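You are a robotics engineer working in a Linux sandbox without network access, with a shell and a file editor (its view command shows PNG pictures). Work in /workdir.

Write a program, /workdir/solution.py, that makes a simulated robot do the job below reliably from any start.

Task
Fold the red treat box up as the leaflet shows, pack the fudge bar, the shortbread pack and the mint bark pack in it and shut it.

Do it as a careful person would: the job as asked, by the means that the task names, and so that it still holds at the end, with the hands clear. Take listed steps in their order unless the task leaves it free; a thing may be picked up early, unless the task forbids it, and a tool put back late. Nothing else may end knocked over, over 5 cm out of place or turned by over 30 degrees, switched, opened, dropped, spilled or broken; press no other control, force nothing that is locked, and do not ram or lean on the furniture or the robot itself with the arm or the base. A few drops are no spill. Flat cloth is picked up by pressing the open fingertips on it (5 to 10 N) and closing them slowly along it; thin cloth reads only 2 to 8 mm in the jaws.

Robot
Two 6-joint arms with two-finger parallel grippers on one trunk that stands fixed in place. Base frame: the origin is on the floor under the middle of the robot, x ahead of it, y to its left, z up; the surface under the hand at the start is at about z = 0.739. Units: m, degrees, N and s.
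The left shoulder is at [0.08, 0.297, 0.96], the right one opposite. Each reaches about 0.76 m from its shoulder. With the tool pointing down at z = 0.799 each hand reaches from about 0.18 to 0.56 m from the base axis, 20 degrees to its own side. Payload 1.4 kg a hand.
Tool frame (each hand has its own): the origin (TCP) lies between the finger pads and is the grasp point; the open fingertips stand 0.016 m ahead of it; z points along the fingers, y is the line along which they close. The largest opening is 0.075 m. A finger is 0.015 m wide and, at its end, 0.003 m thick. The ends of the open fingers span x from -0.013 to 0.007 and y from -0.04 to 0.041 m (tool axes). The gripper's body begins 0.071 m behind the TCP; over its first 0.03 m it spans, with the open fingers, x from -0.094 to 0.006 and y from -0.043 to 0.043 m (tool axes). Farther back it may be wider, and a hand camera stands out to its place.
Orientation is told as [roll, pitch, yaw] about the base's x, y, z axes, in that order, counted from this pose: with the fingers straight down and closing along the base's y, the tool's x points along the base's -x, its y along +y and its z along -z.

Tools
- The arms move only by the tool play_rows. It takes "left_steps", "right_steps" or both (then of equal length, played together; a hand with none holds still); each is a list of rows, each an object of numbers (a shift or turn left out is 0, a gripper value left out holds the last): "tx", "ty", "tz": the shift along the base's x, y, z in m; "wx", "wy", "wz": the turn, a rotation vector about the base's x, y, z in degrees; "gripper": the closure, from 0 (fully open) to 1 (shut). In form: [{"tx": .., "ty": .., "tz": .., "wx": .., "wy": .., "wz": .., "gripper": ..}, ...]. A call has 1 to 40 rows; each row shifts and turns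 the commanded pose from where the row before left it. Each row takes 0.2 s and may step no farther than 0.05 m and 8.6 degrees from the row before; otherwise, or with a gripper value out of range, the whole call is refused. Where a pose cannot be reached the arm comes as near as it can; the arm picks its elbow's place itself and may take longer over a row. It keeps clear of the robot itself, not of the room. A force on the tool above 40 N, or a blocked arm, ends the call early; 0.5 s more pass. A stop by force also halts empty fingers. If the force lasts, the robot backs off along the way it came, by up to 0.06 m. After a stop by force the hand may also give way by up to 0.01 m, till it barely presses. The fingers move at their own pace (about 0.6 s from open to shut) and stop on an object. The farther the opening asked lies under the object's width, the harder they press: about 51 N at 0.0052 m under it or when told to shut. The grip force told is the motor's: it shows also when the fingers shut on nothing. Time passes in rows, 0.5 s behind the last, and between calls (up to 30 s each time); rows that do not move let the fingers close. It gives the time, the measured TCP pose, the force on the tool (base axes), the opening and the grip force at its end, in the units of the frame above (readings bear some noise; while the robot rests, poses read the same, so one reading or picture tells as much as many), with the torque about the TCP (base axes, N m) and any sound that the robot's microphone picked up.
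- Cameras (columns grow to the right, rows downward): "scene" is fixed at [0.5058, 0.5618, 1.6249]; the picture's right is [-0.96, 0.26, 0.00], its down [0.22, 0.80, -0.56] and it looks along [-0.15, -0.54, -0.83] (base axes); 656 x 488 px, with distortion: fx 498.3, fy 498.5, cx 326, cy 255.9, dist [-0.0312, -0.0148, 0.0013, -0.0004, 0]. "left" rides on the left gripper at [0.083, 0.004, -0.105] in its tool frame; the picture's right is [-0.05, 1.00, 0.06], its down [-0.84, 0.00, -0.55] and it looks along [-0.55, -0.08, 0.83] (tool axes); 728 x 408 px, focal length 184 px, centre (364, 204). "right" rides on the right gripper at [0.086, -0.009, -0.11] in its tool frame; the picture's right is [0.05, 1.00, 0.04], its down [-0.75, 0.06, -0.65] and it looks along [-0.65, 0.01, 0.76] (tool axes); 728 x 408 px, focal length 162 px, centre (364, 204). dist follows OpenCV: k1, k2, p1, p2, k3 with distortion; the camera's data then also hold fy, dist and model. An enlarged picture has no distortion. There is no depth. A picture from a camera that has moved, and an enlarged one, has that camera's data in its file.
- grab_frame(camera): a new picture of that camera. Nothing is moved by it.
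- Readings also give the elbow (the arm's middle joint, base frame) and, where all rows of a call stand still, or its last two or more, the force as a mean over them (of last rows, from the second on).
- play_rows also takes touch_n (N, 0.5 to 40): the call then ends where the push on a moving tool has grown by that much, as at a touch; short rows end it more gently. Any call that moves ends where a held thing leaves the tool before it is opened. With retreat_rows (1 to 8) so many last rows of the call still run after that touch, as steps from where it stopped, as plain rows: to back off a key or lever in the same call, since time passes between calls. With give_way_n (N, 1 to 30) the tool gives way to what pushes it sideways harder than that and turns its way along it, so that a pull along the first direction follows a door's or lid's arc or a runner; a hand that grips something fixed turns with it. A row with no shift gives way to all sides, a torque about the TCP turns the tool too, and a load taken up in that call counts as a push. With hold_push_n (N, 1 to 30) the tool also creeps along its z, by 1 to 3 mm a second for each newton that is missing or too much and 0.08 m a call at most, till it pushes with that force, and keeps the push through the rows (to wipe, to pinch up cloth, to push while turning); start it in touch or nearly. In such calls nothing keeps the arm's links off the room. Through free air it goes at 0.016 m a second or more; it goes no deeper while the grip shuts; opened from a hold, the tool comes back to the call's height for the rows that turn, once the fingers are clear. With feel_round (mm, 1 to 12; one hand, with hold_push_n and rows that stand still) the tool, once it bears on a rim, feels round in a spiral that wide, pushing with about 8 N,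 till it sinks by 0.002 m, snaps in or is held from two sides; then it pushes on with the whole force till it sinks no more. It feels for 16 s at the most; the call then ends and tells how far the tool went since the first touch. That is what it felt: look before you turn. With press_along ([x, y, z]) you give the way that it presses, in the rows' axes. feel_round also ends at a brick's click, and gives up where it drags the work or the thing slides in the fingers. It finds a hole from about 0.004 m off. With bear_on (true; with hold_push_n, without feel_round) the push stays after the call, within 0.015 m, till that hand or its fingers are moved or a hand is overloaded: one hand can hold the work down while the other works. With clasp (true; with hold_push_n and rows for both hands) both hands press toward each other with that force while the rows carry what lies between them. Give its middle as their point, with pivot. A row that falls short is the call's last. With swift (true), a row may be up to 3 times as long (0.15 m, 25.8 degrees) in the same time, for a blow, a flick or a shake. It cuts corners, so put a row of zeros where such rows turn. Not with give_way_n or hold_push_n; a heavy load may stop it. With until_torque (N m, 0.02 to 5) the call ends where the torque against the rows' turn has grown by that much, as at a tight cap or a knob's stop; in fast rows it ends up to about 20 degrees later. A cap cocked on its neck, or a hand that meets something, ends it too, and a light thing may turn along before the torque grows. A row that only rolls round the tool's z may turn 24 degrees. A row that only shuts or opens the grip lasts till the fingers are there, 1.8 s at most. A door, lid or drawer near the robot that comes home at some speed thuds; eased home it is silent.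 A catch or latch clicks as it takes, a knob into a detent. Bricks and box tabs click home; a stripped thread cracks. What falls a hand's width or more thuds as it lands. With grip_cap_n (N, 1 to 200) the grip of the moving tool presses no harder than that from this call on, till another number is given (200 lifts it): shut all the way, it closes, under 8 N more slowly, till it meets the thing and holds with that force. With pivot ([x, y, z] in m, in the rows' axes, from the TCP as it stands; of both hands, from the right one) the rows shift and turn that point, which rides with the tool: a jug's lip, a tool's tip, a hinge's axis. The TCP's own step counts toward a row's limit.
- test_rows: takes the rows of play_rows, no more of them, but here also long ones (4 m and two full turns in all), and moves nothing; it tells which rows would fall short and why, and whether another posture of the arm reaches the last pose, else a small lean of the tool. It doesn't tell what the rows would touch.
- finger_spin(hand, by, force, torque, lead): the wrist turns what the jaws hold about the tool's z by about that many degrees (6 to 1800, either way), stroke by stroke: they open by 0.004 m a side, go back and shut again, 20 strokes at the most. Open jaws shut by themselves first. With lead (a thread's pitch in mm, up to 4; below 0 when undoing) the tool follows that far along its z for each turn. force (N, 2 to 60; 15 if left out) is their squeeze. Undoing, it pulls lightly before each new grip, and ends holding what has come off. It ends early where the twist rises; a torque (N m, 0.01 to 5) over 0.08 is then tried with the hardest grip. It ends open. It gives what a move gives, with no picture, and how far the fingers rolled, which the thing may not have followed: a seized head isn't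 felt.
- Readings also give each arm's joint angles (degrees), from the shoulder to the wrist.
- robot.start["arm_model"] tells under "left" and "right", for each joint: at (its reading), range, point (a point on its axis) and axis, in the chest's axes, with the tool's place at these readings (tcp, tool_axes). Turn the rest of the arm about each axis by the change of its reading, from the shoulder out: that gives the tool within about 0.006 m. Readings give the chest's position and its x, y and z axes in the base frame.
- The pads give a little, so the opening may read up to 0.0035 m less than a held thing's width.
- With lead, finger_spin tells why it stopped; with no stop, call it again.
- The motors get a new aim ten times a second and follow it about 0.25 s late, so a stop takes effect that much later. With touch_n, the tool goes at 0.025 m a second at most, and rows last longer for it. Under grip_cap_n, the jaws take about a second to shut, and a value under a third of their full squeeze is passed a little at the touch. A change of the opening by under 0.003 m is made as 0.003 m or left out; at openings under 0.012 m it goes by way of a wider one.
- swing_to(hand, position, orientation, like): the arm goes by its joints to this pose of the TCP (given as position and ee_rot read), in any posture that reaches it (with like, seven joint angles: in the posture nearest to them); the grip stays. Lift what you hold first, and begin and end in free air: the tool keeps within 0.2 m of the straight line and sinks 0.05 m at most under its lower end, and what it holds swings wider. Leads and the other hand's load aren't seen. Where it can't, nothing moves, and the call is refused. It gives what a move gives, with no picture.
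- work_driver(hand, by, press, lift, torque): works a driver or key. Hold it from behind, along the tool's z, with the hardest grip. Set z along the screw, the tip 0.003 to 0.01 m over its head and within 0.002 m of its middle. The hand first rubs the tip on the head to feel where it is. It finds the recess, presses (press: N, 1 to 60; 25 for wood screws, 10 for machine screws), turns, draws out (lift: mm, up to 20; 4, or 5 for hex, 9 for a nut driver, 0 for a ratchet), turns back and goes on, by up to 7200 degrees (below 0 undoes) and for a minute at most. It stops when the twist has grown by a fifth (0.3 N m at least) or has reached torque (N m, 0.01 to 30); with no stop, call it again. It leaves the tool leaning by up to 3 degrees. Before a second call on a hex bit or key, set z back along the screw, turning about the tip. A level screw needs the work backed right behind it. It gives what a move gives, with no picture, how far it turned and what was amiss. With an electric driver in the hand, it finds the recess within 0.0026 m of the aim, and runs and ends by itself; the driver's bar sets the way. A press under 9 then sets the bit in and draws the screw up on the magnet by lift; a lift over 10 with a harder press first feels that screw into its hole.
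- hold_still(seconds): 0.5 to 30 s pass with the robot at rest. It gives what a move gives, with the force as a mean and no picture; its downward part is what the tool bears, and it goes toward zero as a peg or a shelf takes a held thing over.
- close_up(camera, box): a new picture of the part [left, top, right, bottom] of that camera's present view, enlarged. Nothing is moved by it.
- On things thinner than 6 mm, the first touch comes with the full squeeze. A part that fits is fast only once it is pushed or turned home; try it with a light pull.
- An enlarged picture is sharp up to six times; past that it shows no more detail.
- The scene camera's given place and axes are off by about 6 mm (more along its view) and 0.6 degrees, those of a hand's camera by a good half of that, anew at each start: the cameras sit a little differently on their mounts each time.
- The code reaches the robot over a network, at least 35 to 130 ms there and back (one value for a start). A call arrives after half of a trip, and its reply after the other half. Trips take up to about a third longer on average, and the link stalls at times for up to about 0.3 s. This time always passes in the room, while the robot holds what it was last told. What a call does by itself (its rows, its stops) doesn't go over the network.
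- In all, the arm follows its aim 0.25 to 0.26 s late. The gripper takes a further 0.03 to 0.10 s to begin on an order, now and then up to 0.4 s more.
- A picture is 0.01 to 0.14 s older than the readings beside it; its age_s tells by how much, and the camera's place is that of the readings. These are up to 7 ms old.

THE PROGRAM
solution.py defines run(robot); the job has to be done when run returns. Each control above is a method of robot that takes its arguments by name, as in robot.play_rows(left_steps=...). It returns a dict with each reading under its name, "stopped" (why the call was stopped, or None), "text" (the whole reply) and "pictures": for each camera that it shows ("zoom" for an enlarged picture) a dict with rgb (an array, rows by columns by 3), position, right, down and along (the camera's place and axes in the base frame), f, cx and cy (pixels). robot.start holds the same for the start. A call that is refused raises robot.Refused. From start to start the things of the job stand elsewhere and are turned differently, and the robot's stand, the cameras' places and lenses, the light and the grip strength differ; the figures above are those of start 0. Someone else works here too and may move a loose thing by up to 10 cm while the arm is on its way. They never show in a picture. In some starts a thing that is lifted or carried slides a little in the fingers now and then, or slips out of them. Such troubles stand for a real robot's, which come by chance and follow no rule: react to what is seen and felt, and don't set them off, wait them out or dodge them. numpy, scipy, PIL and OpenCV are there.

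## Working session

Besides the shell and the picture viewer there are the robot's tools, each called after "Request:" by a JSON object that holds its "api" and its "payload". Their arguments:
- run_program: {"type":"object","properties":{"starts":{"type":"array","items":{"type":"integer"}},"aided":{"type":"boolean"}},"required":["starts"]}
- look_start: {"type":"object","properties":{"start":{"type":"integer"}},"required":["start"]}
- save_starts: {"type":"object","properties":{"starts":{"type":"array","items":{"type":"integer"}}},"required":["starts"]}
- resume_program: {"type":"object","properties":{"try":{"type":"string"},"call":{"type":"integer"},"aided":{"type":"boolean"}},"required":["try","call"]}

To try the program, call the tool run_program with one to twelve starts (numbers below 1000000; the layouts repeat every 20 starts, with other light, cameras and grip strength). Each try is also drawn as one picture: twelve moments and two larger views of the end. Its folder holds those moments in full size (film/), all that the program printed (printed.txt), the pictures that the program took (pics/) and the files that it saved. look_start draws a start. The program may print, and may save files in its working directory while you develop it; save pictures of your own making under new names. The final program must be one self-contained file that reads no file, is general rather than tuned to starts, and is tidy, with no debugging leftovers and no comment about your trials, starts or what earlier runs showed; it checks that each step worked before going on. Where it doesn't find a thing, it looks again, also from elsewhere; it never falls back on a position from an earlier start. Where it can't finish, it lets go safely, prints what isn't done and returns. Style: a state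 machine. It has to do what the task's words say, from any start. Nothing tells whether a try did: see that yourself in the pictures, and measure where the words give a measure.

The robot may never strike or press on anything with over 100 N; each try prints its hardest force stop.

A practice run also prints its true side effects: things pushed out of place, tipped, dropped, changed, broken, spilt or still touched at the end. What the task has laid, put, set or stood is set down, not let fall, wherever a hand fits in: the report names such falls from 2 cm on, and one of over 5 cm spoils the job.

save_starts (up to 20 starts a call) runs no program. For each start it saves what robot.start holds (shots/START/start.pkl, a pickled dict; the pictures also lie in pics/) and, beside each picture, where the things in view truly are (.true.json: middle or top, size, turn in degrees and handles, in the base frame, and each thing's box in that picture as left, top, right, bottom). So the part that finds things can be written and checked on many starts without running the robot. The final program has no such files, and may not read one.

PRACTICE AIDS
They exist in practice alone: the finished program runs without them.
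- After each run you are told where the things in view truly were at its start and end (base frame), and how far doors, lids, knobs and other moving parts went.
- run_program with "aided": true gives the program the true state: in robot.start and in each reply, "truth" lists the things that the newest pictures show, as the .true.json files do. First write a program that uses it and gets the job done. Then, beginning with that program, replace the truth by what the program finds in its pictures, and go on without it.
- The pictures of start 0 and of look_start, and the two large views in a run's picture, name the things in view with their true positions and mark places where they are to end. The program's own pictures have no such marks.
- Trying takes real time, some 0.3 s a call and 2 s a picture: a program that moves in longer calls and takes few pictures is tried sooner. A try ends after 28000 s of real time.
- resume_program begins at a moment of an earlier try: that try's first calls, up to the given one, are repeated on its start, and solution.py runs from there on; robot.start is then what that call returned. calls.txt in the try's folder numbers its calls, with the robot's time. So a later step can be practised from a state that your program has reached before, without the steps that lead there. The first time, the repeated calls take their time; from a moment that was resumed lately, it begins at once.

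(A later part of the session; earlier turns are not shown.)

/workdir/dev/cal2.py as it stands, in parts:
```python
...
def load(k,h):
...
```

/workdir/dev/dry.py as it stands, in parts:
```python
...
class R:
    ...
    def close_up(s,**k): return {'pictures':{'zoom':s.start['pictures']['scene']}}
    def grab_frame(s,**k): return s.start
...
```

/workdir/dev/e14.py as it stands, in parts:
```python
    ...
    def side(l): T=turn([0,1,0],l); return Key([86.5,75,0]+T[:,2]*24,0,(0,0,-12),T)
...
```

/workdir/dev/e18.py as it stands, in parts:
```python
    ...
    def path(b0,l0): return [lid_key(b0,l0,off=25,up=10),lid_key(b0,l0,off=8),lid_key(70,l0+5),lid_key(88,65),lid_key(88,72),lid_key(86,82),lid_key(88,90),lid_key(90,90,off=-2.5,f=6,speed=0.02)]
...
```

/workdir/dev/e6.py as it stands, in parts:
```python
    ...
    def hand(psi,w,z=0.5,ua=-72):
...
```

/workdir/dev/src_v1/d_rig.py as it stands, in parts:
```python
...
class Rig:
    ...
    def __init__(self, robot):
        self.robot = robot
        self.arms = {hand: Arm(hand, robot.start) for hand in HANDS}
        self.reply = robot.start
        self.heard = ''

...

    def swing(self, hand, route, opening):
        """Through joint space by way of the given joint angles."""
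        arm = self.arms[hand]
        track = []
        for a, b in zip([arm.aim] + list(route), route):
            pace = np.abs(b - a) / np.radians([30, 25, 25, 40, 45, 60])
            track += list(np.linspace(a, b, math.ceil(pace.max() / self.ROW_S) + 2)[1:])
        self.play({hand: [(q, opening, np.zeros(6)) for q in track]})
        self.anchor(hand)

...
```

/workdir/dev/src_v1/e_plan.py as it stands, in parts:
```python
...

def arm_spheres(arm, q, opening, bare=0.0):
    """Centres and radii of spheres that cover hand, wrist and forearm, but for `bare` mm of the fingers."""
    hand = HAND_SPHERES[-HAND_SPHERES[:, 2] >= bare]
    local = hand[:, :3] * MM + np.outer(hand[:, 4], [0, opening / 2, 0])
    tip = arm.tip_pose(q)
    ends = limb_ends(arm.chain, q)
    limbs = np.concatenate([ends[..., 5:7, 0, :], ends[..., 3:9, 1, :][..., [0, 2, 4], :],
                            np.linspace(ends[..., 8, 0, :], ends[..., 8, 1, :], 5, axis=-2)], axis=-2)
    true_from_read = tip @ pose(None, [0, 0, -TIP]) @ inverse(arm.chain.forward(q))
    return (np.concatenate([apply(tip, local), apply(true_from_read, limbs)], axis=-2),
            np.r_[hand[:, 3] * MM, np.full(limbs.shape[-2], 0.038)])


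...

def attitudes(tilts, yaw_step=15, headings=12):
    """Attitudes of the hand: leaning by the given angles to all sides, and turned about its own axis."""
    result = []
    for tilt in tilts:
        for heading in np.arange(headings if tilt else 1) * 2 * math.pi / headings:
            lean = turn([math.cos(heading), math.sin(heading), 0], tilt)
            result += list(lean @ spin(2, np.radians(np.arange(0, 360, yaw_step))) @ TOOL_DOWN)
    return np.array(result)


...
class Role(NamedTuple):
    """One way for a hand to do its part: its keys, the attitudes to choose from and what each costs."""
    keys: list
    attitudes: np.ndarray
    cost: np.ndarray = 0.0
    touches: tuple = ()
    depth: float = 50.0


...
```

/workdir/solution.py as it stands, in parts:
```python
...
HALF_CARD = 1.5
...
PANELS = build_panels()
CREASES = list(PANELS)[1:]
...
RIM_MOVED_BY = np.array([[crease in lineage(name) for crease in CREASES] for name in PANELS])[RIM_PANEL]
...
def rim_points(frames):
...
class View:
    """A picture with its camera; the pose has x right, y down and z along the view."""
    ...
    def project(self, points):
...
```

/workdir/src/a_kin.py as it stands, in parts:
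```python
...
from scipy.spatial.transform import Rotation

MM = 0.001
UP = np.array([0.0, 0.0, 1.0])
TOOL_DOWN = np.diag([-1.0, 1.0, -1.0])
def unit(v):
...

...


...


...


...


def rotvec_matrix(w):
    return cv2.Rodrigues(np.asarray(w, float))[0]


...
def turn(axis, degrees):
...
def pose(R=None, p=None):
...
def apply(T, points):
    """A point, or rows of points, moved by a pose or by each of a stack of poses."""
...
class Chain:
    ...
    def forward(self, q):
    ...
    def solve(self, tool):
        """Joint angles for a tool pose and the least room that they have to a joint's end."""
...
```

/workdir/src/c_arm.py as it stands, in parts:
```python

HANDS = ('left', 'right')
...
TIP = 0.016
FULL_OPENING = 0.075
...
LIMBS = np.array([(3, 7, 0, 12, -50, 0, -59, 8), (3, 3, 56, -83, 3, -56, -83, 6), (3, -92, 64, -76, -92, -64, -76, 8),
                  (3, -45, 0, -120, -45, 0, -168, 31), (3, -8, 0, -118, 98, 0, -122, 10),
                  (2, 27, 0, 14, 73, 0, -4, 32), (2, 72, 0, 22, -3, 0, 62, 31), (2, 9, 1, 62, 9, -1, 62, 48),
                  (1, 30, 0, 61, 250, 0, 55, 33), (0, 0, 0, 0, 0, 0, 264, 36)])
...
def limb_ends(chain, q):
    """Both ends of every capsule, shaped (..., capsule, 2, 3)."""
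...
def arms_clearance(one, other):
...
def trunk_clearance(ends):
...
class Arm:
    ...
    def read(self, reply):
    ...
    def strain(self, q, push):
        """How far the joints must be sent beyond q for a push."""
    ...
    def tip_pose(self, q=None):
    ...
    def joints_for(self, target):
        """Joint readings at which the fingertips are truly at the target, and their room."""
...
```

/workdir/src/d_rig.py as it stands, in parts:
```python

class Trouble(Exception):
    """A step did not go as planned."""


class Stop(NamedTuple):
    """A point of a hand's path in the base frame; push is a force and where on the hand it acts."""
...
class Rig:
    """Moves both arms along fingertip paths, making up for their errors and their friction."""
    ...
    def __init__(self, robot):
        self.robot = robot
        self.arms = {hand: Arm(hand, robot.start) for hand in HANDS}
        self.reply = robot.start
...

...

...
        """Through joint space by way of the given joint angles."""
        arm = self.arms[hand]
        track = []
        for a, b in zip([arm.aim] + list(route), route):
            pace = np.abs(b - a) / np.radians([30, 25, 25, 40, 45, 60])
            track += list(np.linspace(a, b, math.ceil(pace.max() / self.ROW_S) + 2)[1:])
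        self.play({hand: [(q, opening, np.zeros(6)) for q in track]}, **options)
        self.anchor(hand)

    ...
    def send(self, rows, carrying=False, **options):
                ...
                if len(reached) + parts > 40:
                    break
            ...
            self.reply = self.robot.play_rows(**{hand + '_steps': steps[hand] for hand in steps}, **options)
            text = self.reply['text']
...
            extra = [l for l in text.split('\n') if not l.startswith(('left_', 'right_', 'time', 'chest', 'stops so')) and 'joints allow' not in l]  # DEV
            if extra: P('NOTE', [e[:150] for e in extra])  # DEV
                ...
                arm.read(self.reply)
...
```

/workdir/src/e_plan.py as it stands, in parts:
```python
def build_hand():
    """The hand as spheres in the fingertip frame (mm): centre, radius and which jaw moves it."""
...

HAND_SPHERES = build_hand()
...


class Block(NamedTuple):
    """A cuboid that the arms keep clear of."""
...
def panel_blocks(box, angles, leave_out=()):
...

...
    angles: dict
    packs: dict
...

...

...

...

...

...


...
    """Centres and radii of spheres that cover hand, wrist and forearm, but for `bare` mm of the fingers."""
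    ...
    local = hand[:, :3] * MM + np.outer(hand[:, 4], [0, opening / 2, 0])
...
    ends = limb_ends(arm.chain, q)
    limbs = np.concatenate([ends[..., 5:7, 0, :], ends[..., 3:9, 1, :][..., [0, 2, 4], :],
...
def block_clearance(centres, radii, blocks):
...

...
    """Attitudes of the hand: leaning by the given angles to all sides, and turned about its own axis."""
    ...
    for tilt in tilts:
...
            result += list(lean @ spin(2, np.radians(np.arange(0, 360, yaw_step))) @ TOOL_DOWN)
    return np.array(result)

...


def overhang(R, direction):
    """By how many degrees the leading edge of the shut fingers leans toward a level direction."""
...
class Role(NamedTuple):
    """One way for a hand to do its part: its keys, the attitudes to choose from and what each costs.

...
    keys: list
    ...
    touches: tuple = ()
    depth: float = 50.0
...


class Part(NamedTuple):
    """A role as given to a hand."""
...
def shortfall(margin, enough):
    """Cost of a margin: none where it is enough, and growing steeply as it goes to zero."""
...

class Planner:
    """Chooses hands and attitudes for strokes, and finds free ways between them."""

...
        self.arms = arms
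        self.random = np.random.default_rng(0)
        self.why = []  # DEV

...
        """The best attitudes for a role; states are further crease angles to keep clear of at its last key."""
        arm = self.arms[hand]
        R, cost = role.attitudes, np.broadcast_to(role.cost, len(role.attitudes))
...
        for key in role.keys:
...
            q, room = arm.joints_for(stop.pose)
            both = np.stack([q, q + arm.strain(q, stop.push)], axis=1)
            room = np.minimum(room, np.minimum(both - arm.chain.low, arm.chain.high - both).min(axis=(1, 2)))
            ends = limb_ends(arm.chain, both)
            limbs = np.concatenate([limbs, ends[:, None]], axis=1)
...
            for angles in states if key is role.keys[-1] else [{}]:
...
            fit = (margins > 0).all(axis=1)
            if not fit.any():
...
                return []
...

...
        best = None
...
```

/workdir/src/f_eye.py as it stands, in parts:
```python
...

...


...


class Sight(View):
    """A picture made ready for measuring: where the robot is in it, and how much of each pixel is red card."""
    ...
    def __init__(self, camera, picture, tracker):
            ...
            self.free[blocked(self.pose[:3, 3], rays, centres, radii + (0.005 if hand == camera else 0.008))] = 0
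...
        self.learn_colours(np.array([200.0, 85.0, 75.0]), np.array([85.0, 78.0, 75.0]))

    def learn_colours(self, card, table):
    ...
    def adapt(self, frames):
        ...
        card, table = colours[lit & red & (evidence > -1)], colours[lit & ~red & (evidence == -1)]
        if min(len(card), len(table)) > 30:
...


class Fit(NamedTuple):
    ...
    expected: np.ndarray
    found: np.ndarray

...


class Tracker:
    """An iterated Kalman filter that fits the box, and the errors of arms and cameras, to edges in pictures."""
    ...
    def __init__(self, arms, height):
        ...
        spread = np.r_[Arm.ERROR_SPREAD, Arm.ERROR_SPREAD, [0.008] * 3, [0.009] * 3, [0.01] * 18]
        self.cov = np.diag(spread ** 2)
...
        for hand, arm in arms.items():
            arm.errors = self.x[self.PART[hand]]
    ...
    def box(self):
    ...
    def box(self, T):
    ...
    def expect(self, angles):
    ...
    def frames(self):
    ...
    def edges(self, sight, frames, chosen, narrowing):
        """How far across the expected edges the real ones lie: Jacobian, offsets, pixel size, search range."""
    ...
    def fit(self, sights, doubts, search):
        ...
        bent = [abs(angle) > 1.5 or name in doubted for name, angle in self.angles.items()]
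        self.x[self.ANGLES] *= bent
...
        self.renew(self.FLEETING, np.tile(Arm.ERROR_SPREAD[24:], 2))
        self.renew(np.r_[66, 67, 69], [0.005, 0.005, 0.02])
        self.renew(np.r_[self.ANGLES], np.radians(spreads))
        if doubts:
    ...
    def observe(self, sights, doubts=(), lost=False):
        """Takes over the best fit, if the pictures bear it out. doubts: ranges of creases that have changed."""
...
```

```bash
cd /workdir && python3 - <<'E'
s=open('src/e_plan.py').read()
s=s.replace('''def arm_spheres(''','''class Scene(NamedTuple):
    """What the arms work on and keep clear of, as it is or as it will be."""
    box: np.ndarray
    angles: dict
    packs: dict
    room: 'Room'

    def after(self, angles):
        return self._replace(angles={**self.angles, **angles})

    def without(self, *names):
        return self._replace(packs={name: T for name, T in self.packs.items() if name not in names})

    def card_clearance(self, spheres, leave_out=()):
        table = Block(self.box @ pose(None, [0, 0, -0.1 - HALF_CARD * MM]), np.array([2, 2, 0.1]))
        return block_clearance(*spheres, panel_blocks(self.box, self.angles, leave_out) + [table])

    def pack_clearance(self, spheres):
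        return block_clearance(*spheres, [Block(T, PACK_HALF) for T in self.packs.values()])

    def supports(self, points):
        """Whether the table is under points that are given in the box frame, in mm."""
        return self.room.inset(apply(self.box, np.asarray(points) * MM)).min() > 0.012


def arm_spheres(''')
s=s.replace("HAND_SPHERES = build_hand()\n","HAND_SPHERES = build_hand()\nPACK_HALF = np.array([0.052, 0.021, 0.0105])\n")
s=s.replace('''    """One way for a hand to do its part: its keys, the attitudes to choose from and what each costs."""''','''    """One way for a hand to do its part: its keys, the attitudes to choose from and what each costs.

    touches: the panels that the last `depth` mm of the fingers may meet. stroke: what the keys stem from."""''')
s=s.replace("    depth: float = 50.0\n","    depth: float = 50.0\n    stroke: object = None\n")
s=s[:s.index('class Planner:')]+'''class Planner:
    """Chooses hands and attitudes for strokes, and finds free ways between them."""

    def __init__(self, arms):
        self.arms = arms
        self.random = np.random.default_rng(0)
        self.why = []  # DEV

    def parts(self, scene, hand, role, states=({},), keep=40):
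        """The best attitudes for a role; states are further crease angles to keep clear of at its last key."""
        arm = self.arms[hand]
        R, cost = role.attitudes, np.broadcast_to(role.cost, len(role.attitudes))
        margins, limbs = np.ones((len(R), 5)), np.zeros((len(R), 0, 2, len(LIMBS), 2, 3))
        for key in role.keys:
            stop = key.stop(scene.box, R)
            q, room = arm.joints_for(stop.pose)
            both = np.stack([q, q + arm.strain(q, stop.push)], axis=1)
            room = np.minimum(room, np.minimum(both - arm.chain.low, arm.chain.high - both).min(axis=(1, 2)))
            ends = limb_ends(arm.chain, both)
            limbs = np.concatenate([limbs, ends[:, None]], axis=1)
            whole, lower, upper = (arm_spheres(arm, q, key.opening * MM, bare, stop.pose) for bare in (0, 15, role.depth))
            card = np.ones(len(R))
            for angles in states if key is role.keys[-1] else [{}]:
                then = scene.after({**key.angles, **angles})
                card = np.min([card, then.card_clearance(lower, role.touches),
                               then.card_clearance(upper, set(PANELS) - set(role.touches))], axis=0)
            margins = np.minimum(margins, np.c_[room - 0.035, trunk_clearance(ends).min(axis=1) - 0.004, card - 0.002,
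                                                scene.pack_clearance(whole) - 0.002, scene.room.clearance(whole) - 0.003])
            fit = (margins > 0).all(axis=1)
            if not fit.any():
                self.why.append((hand, I(key.at), I((margins > 0).sum(0)), I(margins[np.argmax((margins * [0.15, 1, 1, 1, 1]).min(1))] * [57, 1e3, 1e3, 1e3, 1e3])))  # DEV
                return []
            R, cost, margins, limbs = R[fit], cost[fit], margins[fit], limbs[fit]
        cost = cost + shortfall(margins, np.array([0.15, 0.02, 0.01, 0.01, 0.025])).sum(axis=1)
        order = list(np.argsort(cost))
        return [Part(hand, R[i], role, -cost[i], limbs[i]) for i in order[:keep // 2] + order[keep // 2:4 * keep:7]]

    def solo(self, scene, roles):
        """The best hand and attitude for one of the roles, which come in the order of preference."""
        best = None
        for role in roles:
            if best and best.merit > -np.min(role.cost) - 0.3:
                break
            for part in self.parts(scene, 'left', role, keep=2) + self.parts(scene, 'right', role, keep=2):
                if best is None or part.merit > best.merit:
                    best = part
        if best is None:
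            raise Trouble('no hand can reach it')
        return [best]

    def duet(self, scene, works, helps, together=False):
        """A part for each hand. The helper waits at its last key, unless both pass their keys together."""
        best, pair = -np.inf, None
        states = [{} if together else key.angles for key in works[0].keys]
        states = [s for i, s in enumerate(states) if s not in states[:i]]
        for worker, helper in (HANDS, HANDS[::-1]):
            working = [part for role in works for part in self.parts(scene, worker, role)]
            helping = [part for role in helps if working for part in self.parts(scene, helper, role, states)]
            self.why.append((worker, len(working), len(helping)))  # DEV
            if not helping:
                continue
            merits = np.array([part.merit for part in helping])
            others = np.array([part.limbs if together else part.limbs[-1:] for part in helping])
            for work in sorted(working, key=lambda part: -part.merit):
                hopeful = np.flatnonzero(work.merit + merits > best)
                if not len(hopeful):
                    break
                apart = np.ones(len(hopeful))
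                for n in reversed(range(len(work.limbs))):
                    apart = np.minimum(apart, arms_clearance(others[hopeful, n * together], work.limbs[n]).min(axis=1))
                    hopeful, apart = hopeful[apart > 0.012], apart[apart > 0.012]
                merit = work.merit + merits[hopeful] - shortfall(apart - 0.012, 0.03)
                if len(merit) and merit.max() > best:
                    best, other = merit.max(), helping[hopeful[merit.argmax()]]
                    pair = [work._replace(merit=best - other.merit), other]
        if pair is None:
            raise Trouble('the hands cannot both reach their places')
        return pair

    def clearances(self, scene, hand, q, opening, load=None):
        """How far joint angles keep an arm, and the points of a load in its fingertip frame, from each kind of thing."""
        arm, other = self.arms[hand], self.arms[OTHER[hand]]
        ends = limb_ends(arm.chain, q)
        centres, radii = spheres = arm_spheres(arm, q, opening)
        if load is not None:
            spheres = np.concatenate([centres, apply(arm.tip_pose(q), load)], axis=-2), np.r_[radii, [0.012] * len(load)]
        margins = [scene.card_clearance(spheres), scene.pack_clearance(spheres), scene.room.clearance(spheres) - 0.01,
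                   trunk_clearance(ends) + 0.008]
        for held in (other.aim, other.chain.solve(other.commanded)[0]):
            margins.append(arms_clearance(ends, limb_ends(other.chain, held)) - 0.012)
        return np.stack(margins, axis=-1)

    def route(self, scene, hand, goal, opening, load=None):
        """Joint angles to pass on a free way to the goal."""
        arm = self.arms[hand]
        ends = np.array([arm.aim, goal])
        at_ends = self.clearances(scene, hand, ends, opening, load) - 0.004
        if at_ends[1].min() < -0.014:
            raise Trouble(f'there is no room for the {hand} hand')
        routes = ends[None]
        for spread in (0.15, 0.3, 0.5, 0.7, 0.7, 0.7, 0.7):
            routes = routes[np.argsort(np.abs(np.diff(routes, axis=1)).sum(axis=(1, 2)))]
            for samples, kept in ((3, 40), (8, 8), (32, 1)):
                ways = np.linspace(routes[:, :-1], routes[:, 1:], samples, axis=2)
                from_ends = np.linalg.norm(ways[..., None, :] - ends, axis=-1)
                wanted = np.minimum((at_ends + 0.03 * from_ends[..., None]).min(axis=-2), 0.02)
                routes = routes[(self.clearances(scene, hand, ways, opening, load) >= wanted).all(axis=(1, 2, 3))][:kept]
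            if len(routes):
                return routes[0, 1:]
            shares = np.sort(self.random.uniform(-0.2, 1.2, (150, 2, 1)).clip(0, 1), axis=1)
            noise = self.random.normal(0, spread, (150, 1, 6)) + self.random.normal(0, spread / 2, (150, 2, 6))
            raised = self.random.uniform(0, 2 * spread, (150, 1, 1)) * np.array([0, -0.6, -0.4, 0.6, 0, 0])
            vias = ends[0] + shares * (goal - ends[0]) + noise * self.random.uniform(0, 1, (150, 1, 1)) + raised
            inset = np.array([0.1, 0.1, 0.1, 0.1, 0.35, 0.1])
            vias = np.clip(vias, arm.chain.low + inset + [0, 0, 0.5, 0, 0, 0], arm.chain.high - inset)
            routes = np.concatenate([np.tile(ends[:1], (150, 1, 1)), vias, np.tile(ends[1:], (150, 1, 1))], axis=1)
        raise Trouble(f'the {hand} hand has no free way')
'''
s=s.replace("def arm_spheres(arm, q, opening, bare=0.0):","def arm_spheres(arm, q, opening, bare=0.0, tip=None):").replace("    tip = arm.tip_pose(q)\n    ends","    tip = arm.tip_pose(q) if tip is None else tip\n    ends")
open('src/e_plan.py','w').write(s)
s=open('src/c_arm.py').read()
s=s.replace("HANDS = ('left', 'right')\n","HANDS = ('left', 'right')\nOTHER = {'left': 'right', 'right': 'left'}\n")
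open('src/c_arm.py','w').write(s)
s=open('src/a_kin.py').read()
s=s.replace("def rotvec_matrix(w):",'''def cos(degrees):
    return math.cos(math.radians(degrees))


def sin(degrees):
    return math.sin(math.radians(degrees))


def asin(ratio):
    return math.degrees(math.asin(max(-1, min(ratio, 1))))


def heading(T):
    return math.degrees(math.atan2(T[1, 0], T[0, 0]))


def rotvec_matrix(w):''',1)
open('src/a_kin.py','w').write(s)
s=open('src/e_plan.py').read()
s=s.replace("""        for heading in np.arange(headings if tilt else 1) * 2 * math.pi / headings:
            lean = turn([math.cos(heading), math.sin(heading), 0], tilt)
""","""        for way in range(0, 360 if tilt else 1, 30):
            lean = turn([cos(way), sin(way), 0], tilt)
""").replace("def attitudes(tilts, yaw_step=15, headings=12):","def attitudes(tilts, yaw_step=15):")
s=s.replace("def overhang(",'''def across(closing, leans, pointing=-UP):
    """Attitudes whose jaws close along a line, either way round, leaning about that line by the given angles."""
    return np.array([np.c_[np.cross(y, pointing), y, pointing] @ turn([0, 1, 0], lean)
                     for y in (unit(closing), -unit(closing)) for lean in leans])


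def overhang(''')
open('src/e_plan.py','w').write(s)
s=open('src/d_rig.py').read()
s=s.replace("def swing(self, hand, route, opening):","def swing(self, hand, route, opening, **options):").replace("for q in track]})\n","for q in track]}, **options)\n")
s=s.replace("            text = self.reply['text']\n","            text = self.reply['text']\n            self.clicks += sum(line.count('click') for line in text.splitlines() if 'heard' in line)\n").replace("self.heard = ''","self.clicks = 0")
s='\n'.join(l for l in s.split('\n') if 'LOG' not in l).replace('\n\n\n\nclass Trouble','\n\nclass Trouble')
open('src/d_rig.py','w').write(s)
s=open('src/f_eye.py').read()
s=s.replace("""        if min(len(card), len(table)) > 30:
            self.learn_colours(np.median(card, axis=0), np.median(table, axis=0))
""","""        if min(len(card), len(table)) > 30:
            self.learn_colours(np.median(card, axis=0), commonest(table))
            self.adapted = True
""").replace("        self.learn_colours(np.array([200.0","        self.adapted = False\n        self.learn_colours(np.array([200.0")
s=s.replace("class Sight(View):",'''def tint(colours, grey):
    """How far colours differ from a grey in hue and saturation, and the logarithm of their brightness against it."""
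    logs = np.log(colours / grey.astype(np.float32) + 0.08)
    return np.hypot(logs[..., 0] - logs[..., 1], logs[..., 2] - logs[..., 1]), logs[..., 1]


def commonest(colours):
    colour = np.median(colours, axis=0) + 1
    for share in (70, 50):
        off, bright = tint(colours, colour)
        distance = off + 0.2 * np.abs(bright)
        colour = colours[distance <= np.percentile(distance, share)].mean(axis=0) + 1e-3
    return colour


class Sight(View):''')
s=s.replace("""    found: np.ndarray

""","""    found: np.ndarray

    def shows(self, crease):
        n = CREASES.index(crease)
        found = self.found[RIM_MOVED_BY[self.expected, n]]
        return found.sum() > max(6, 0.55 * len(found)) and np.diag(self.cov)[Tracker.ANGLES][n] < math.radians(2.5) ** 2

""",1)
s=s.replace("""        self.x[self.ANGLES] *= bent
""","""        self.x[self.ANGLES] *= bent
        self.expect(self.firm)
        spreads = np.select([[name in self.firm for name in CREASES], bent], [1, 4], 0.05)
""").replace("np.radians(np.where(bent, 4, 0.05))","np.radians(spreads)").replace("        self.cov = np.diag(spread ** 2)\n","        self.cov = np.diag(spread ** 2)\n        self.firm = {}\n")
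open('src/f_eye.py','w').write(s)
E
grep -h -i heard runs/064*/out.txt | head -2
cat > src/g_room.py <<'E'


PACK_HUES = {'mint bark pack': (135, 50), 'shortbread pack': (50, 19), 'fudge bar': (4, 26)}


class Room:
    """The table's outline and the height of what stands on it, on a grid in the base frame."""
    CELL = 0.01
    CORNER = np.array([-0.1, -1.0])
    SHAPE = 115, 210, 36

    def __init__(self, level, heights, edges=()):
        self.level, self.heights, self.edges = level, heights, np.reshape(edges, (-1, 3))
        solid = np.arange(self.SHAPE[2]) * self.CELL < np.broadcast_to(heights, self.SHAPE[:2])[..., None]
        solid[-1] = True
        self.distance = (ndimage.distance_transform_edt(~solid).astype(np.float32) - 0.5) * self.CELL

    def clearance(self, spheres):
        centres, radii = spheres
        cells = (centres - np.r_[self.CORNER, self.level]).reshape(-1, 3).T / self.CELL
        distance = ndimage.map_coordinates(self.distance, cells, order=1, mode='nearest')
        return (distance.reshape(centres.shape[:-1]) - radii).min(axis=-1)

    def inset(self, points):
        """How far points lie within the table's edges."""
        return (self.edges[:, 2] - points[..., :2] @ self.edges[:, :2].T).min(axis=-1, initial=1.0)
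E
cat > src/h_bench.py <<'E'


def polar(arm, radius, azimuth, height):
    """Points round an arm's shoulder axis; the azimuth grows toward the arm's own side."""
    angle = np.radians(azimuth) * arm.chain.side
    x, y = arm.chain.root[0] + radius * np.cos(angle), arm.chain.root[1] + radius * np.sin(angle)
    return np.stack(np.broadcast_arrays(x, y, height), axis=-1)


class Bench:
    """The robot at its table: what is known of the things, and the moves and looks that all steps share."""

    def __init__(self, robot):
        self.robot = robot
        self.rig = Rig(robot)
        self.arms = self.rig.arms
        self.planner = Planner(self.arms)
        self.tracker = Tracker(self.arms, 0.74)
        self.overview = View(robot.start['pictures']['scene'])
        self.room = Room(self.level, 0.17)
        self.packs = {}

    @property
    def level(self):
        return self.tracker.box[2, 3] - HALF_CARD * MM

    @property
    def scene(self):
        return Scene(self.tracker.box, self.tracker.angles, self.packs, self.room)

    def shoot(self, camera, points=None):
        """A new picture; of the scene camera, an enlarged one of the given points."""
        if camera in self.arms:
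            reply = self.robot.grab_frame(camera=camera)
        else:
            low, high = np.zeros(2), self.overview.size
            if points is not None:
                pixels = self.overview.project(points)
                half = min((np.ptp(pixels, axis=0) / high).max() / 2 + 0.04, 0.5) * high
                middle = np.clip((pixels.min(axis=0) + pixels.max(axis=0)) / 2, half, high - half)
                low, high = middle - half, middle + half
            reply = self.robot.close_up(camera=camera, box=[round(float(edge)) for edge in (*low, *high)])
        for arm in self.arms.values():
            arm.read(reply)
        return Sight(camera, reply['pictures'][camera if camera in self.arms else 'zoom'], self.tracker)

    def travel(self, hand, q, opening=None):
        arm = self.arms[hand]
        opening = arm.jaws if opening is None else opening
        self.rig.swing(hand, self.planner.route(self.scene, hand, q, opening), opening)

    def lookout(self, hand, azimuth, radius=0.32, roll=0):
        """Joint angles that hold a hand above all that stands on the table."""
        arm = self.arms[hand]
        attitude = turn(UP, azimuth * arm.chain.side) @ turn([0, 1, 0], -15) @ turn(UP, roll * arm.chain.side) @ TOOL_DOWN
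        q = arm.joints_for(pose(attitude, polar(arm, radius, azimuth, self.level + 0.28)))[0]
        return np.clip(q, arm.chain.low + 0.06, arm.chain.high - 0.06)
E
sed -i 's/^from scipy.spatial.transform/from scipy import ndimage\nfrom scipy.spatial.transform/' src/a_kin.py
cat > dev/tail0.py <<'E'

import pickle
OUT=open('out.txt','w')
def P(*a): print(' '.join(' '.join(str(x).split()) for x in a),file=OUT,flush=True)
def I(v): return '('+' '.join('%d'%round(k) for k in v)+')'
def run(robot):
    b=Bench(robot); T=b.tracker; D=[]
    def keep(S,fit):
        P([s.camera for s in S],[round(f.share,2) for f in T.fits]); D.extend((s.camera,s.rgb,s.pose,s.focal,s.centre,s.free,s.table,s.card,s.adapted,bool(fit)) for s in S)
    S=[Sight(c,p,T) for c,p in robot.start['pictures'].items()]; keep(S,T.observe(S,lost=True))
    order=sorted(HANDS,key=lambda h:-b.arms[h].reading[1,3]*b.arms[h].chain.side)
    for az,roll in ((60,-40),(15,0)):
        for h in order: b.travel(h,b.lookout(h,az,roll=roll),0)
        S=[b.shoot(c) for c in ('scene',)+HANDS]; keep(S,T.observe(S))
    for h in HANDS:
        b.travel(h,b.lookout(h,-35,0.38,roll=-30)); S=[b.shoot('scene',rim_points(T.frames())),b.shoot(h)]; keep(S,T.observe(S)); b.travel(h,b.lookout(h,45))
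    pickle.dump((T.box,D),open('survey.pkl','wb'))
E
cat src/*.py dev/tail0.py > solution.py; cat > /tmp/t.py <<'E'
import sys,time; sys.path.insert(0,'dev')
from L import *
def I(v): return '('+' '.join('%d'%round(k) for k in v)+')'
for k in range(20):
    class R: start=pickle.load(open(f'shots/{k}/start.pkl','rb'))
    b=Bench(R); t=time.time(); o=[]
    def go(h,q):
        r=b.planner.route(b.scene,h,q,0); a=b.arms[h]; a.aim=q; a.commanded=a.chain.forward(q); o.append(len(r))
    order=sorted(HANDS,key=lambda h:-b.arms[h].reading[1,3]*b.arms[h].chain.side)
    for az,roll in ((60,-40),(15,0)):
        for h in order: go(h,b.lookout(h,az,roll=roll))
    for h in HANDS: go(h,b.lookout(h,-35,0.38,roll=-30)); go(h,b.lookout(h,45))
    if max(o)>1: print(k,o,time.time()-t)
print(np.degrees(b.lookout('left',45)),np.degrees(b.arms['left'].chain.low),np.degrees(b.arms['left'].chain.high))
E
python3 /tmp/t.py
```

```text
NOTE ['heard: click, click']
2 [3, 1, 1, 1, 1, 1, 1, 1] 0.29869747161865234
[-45.     6.35  84.32  73.62  90.     0.  ] [-148.  -88.    2.  -88.    2. -118.] [173. 118. 175.  88. 178. 118.]
```

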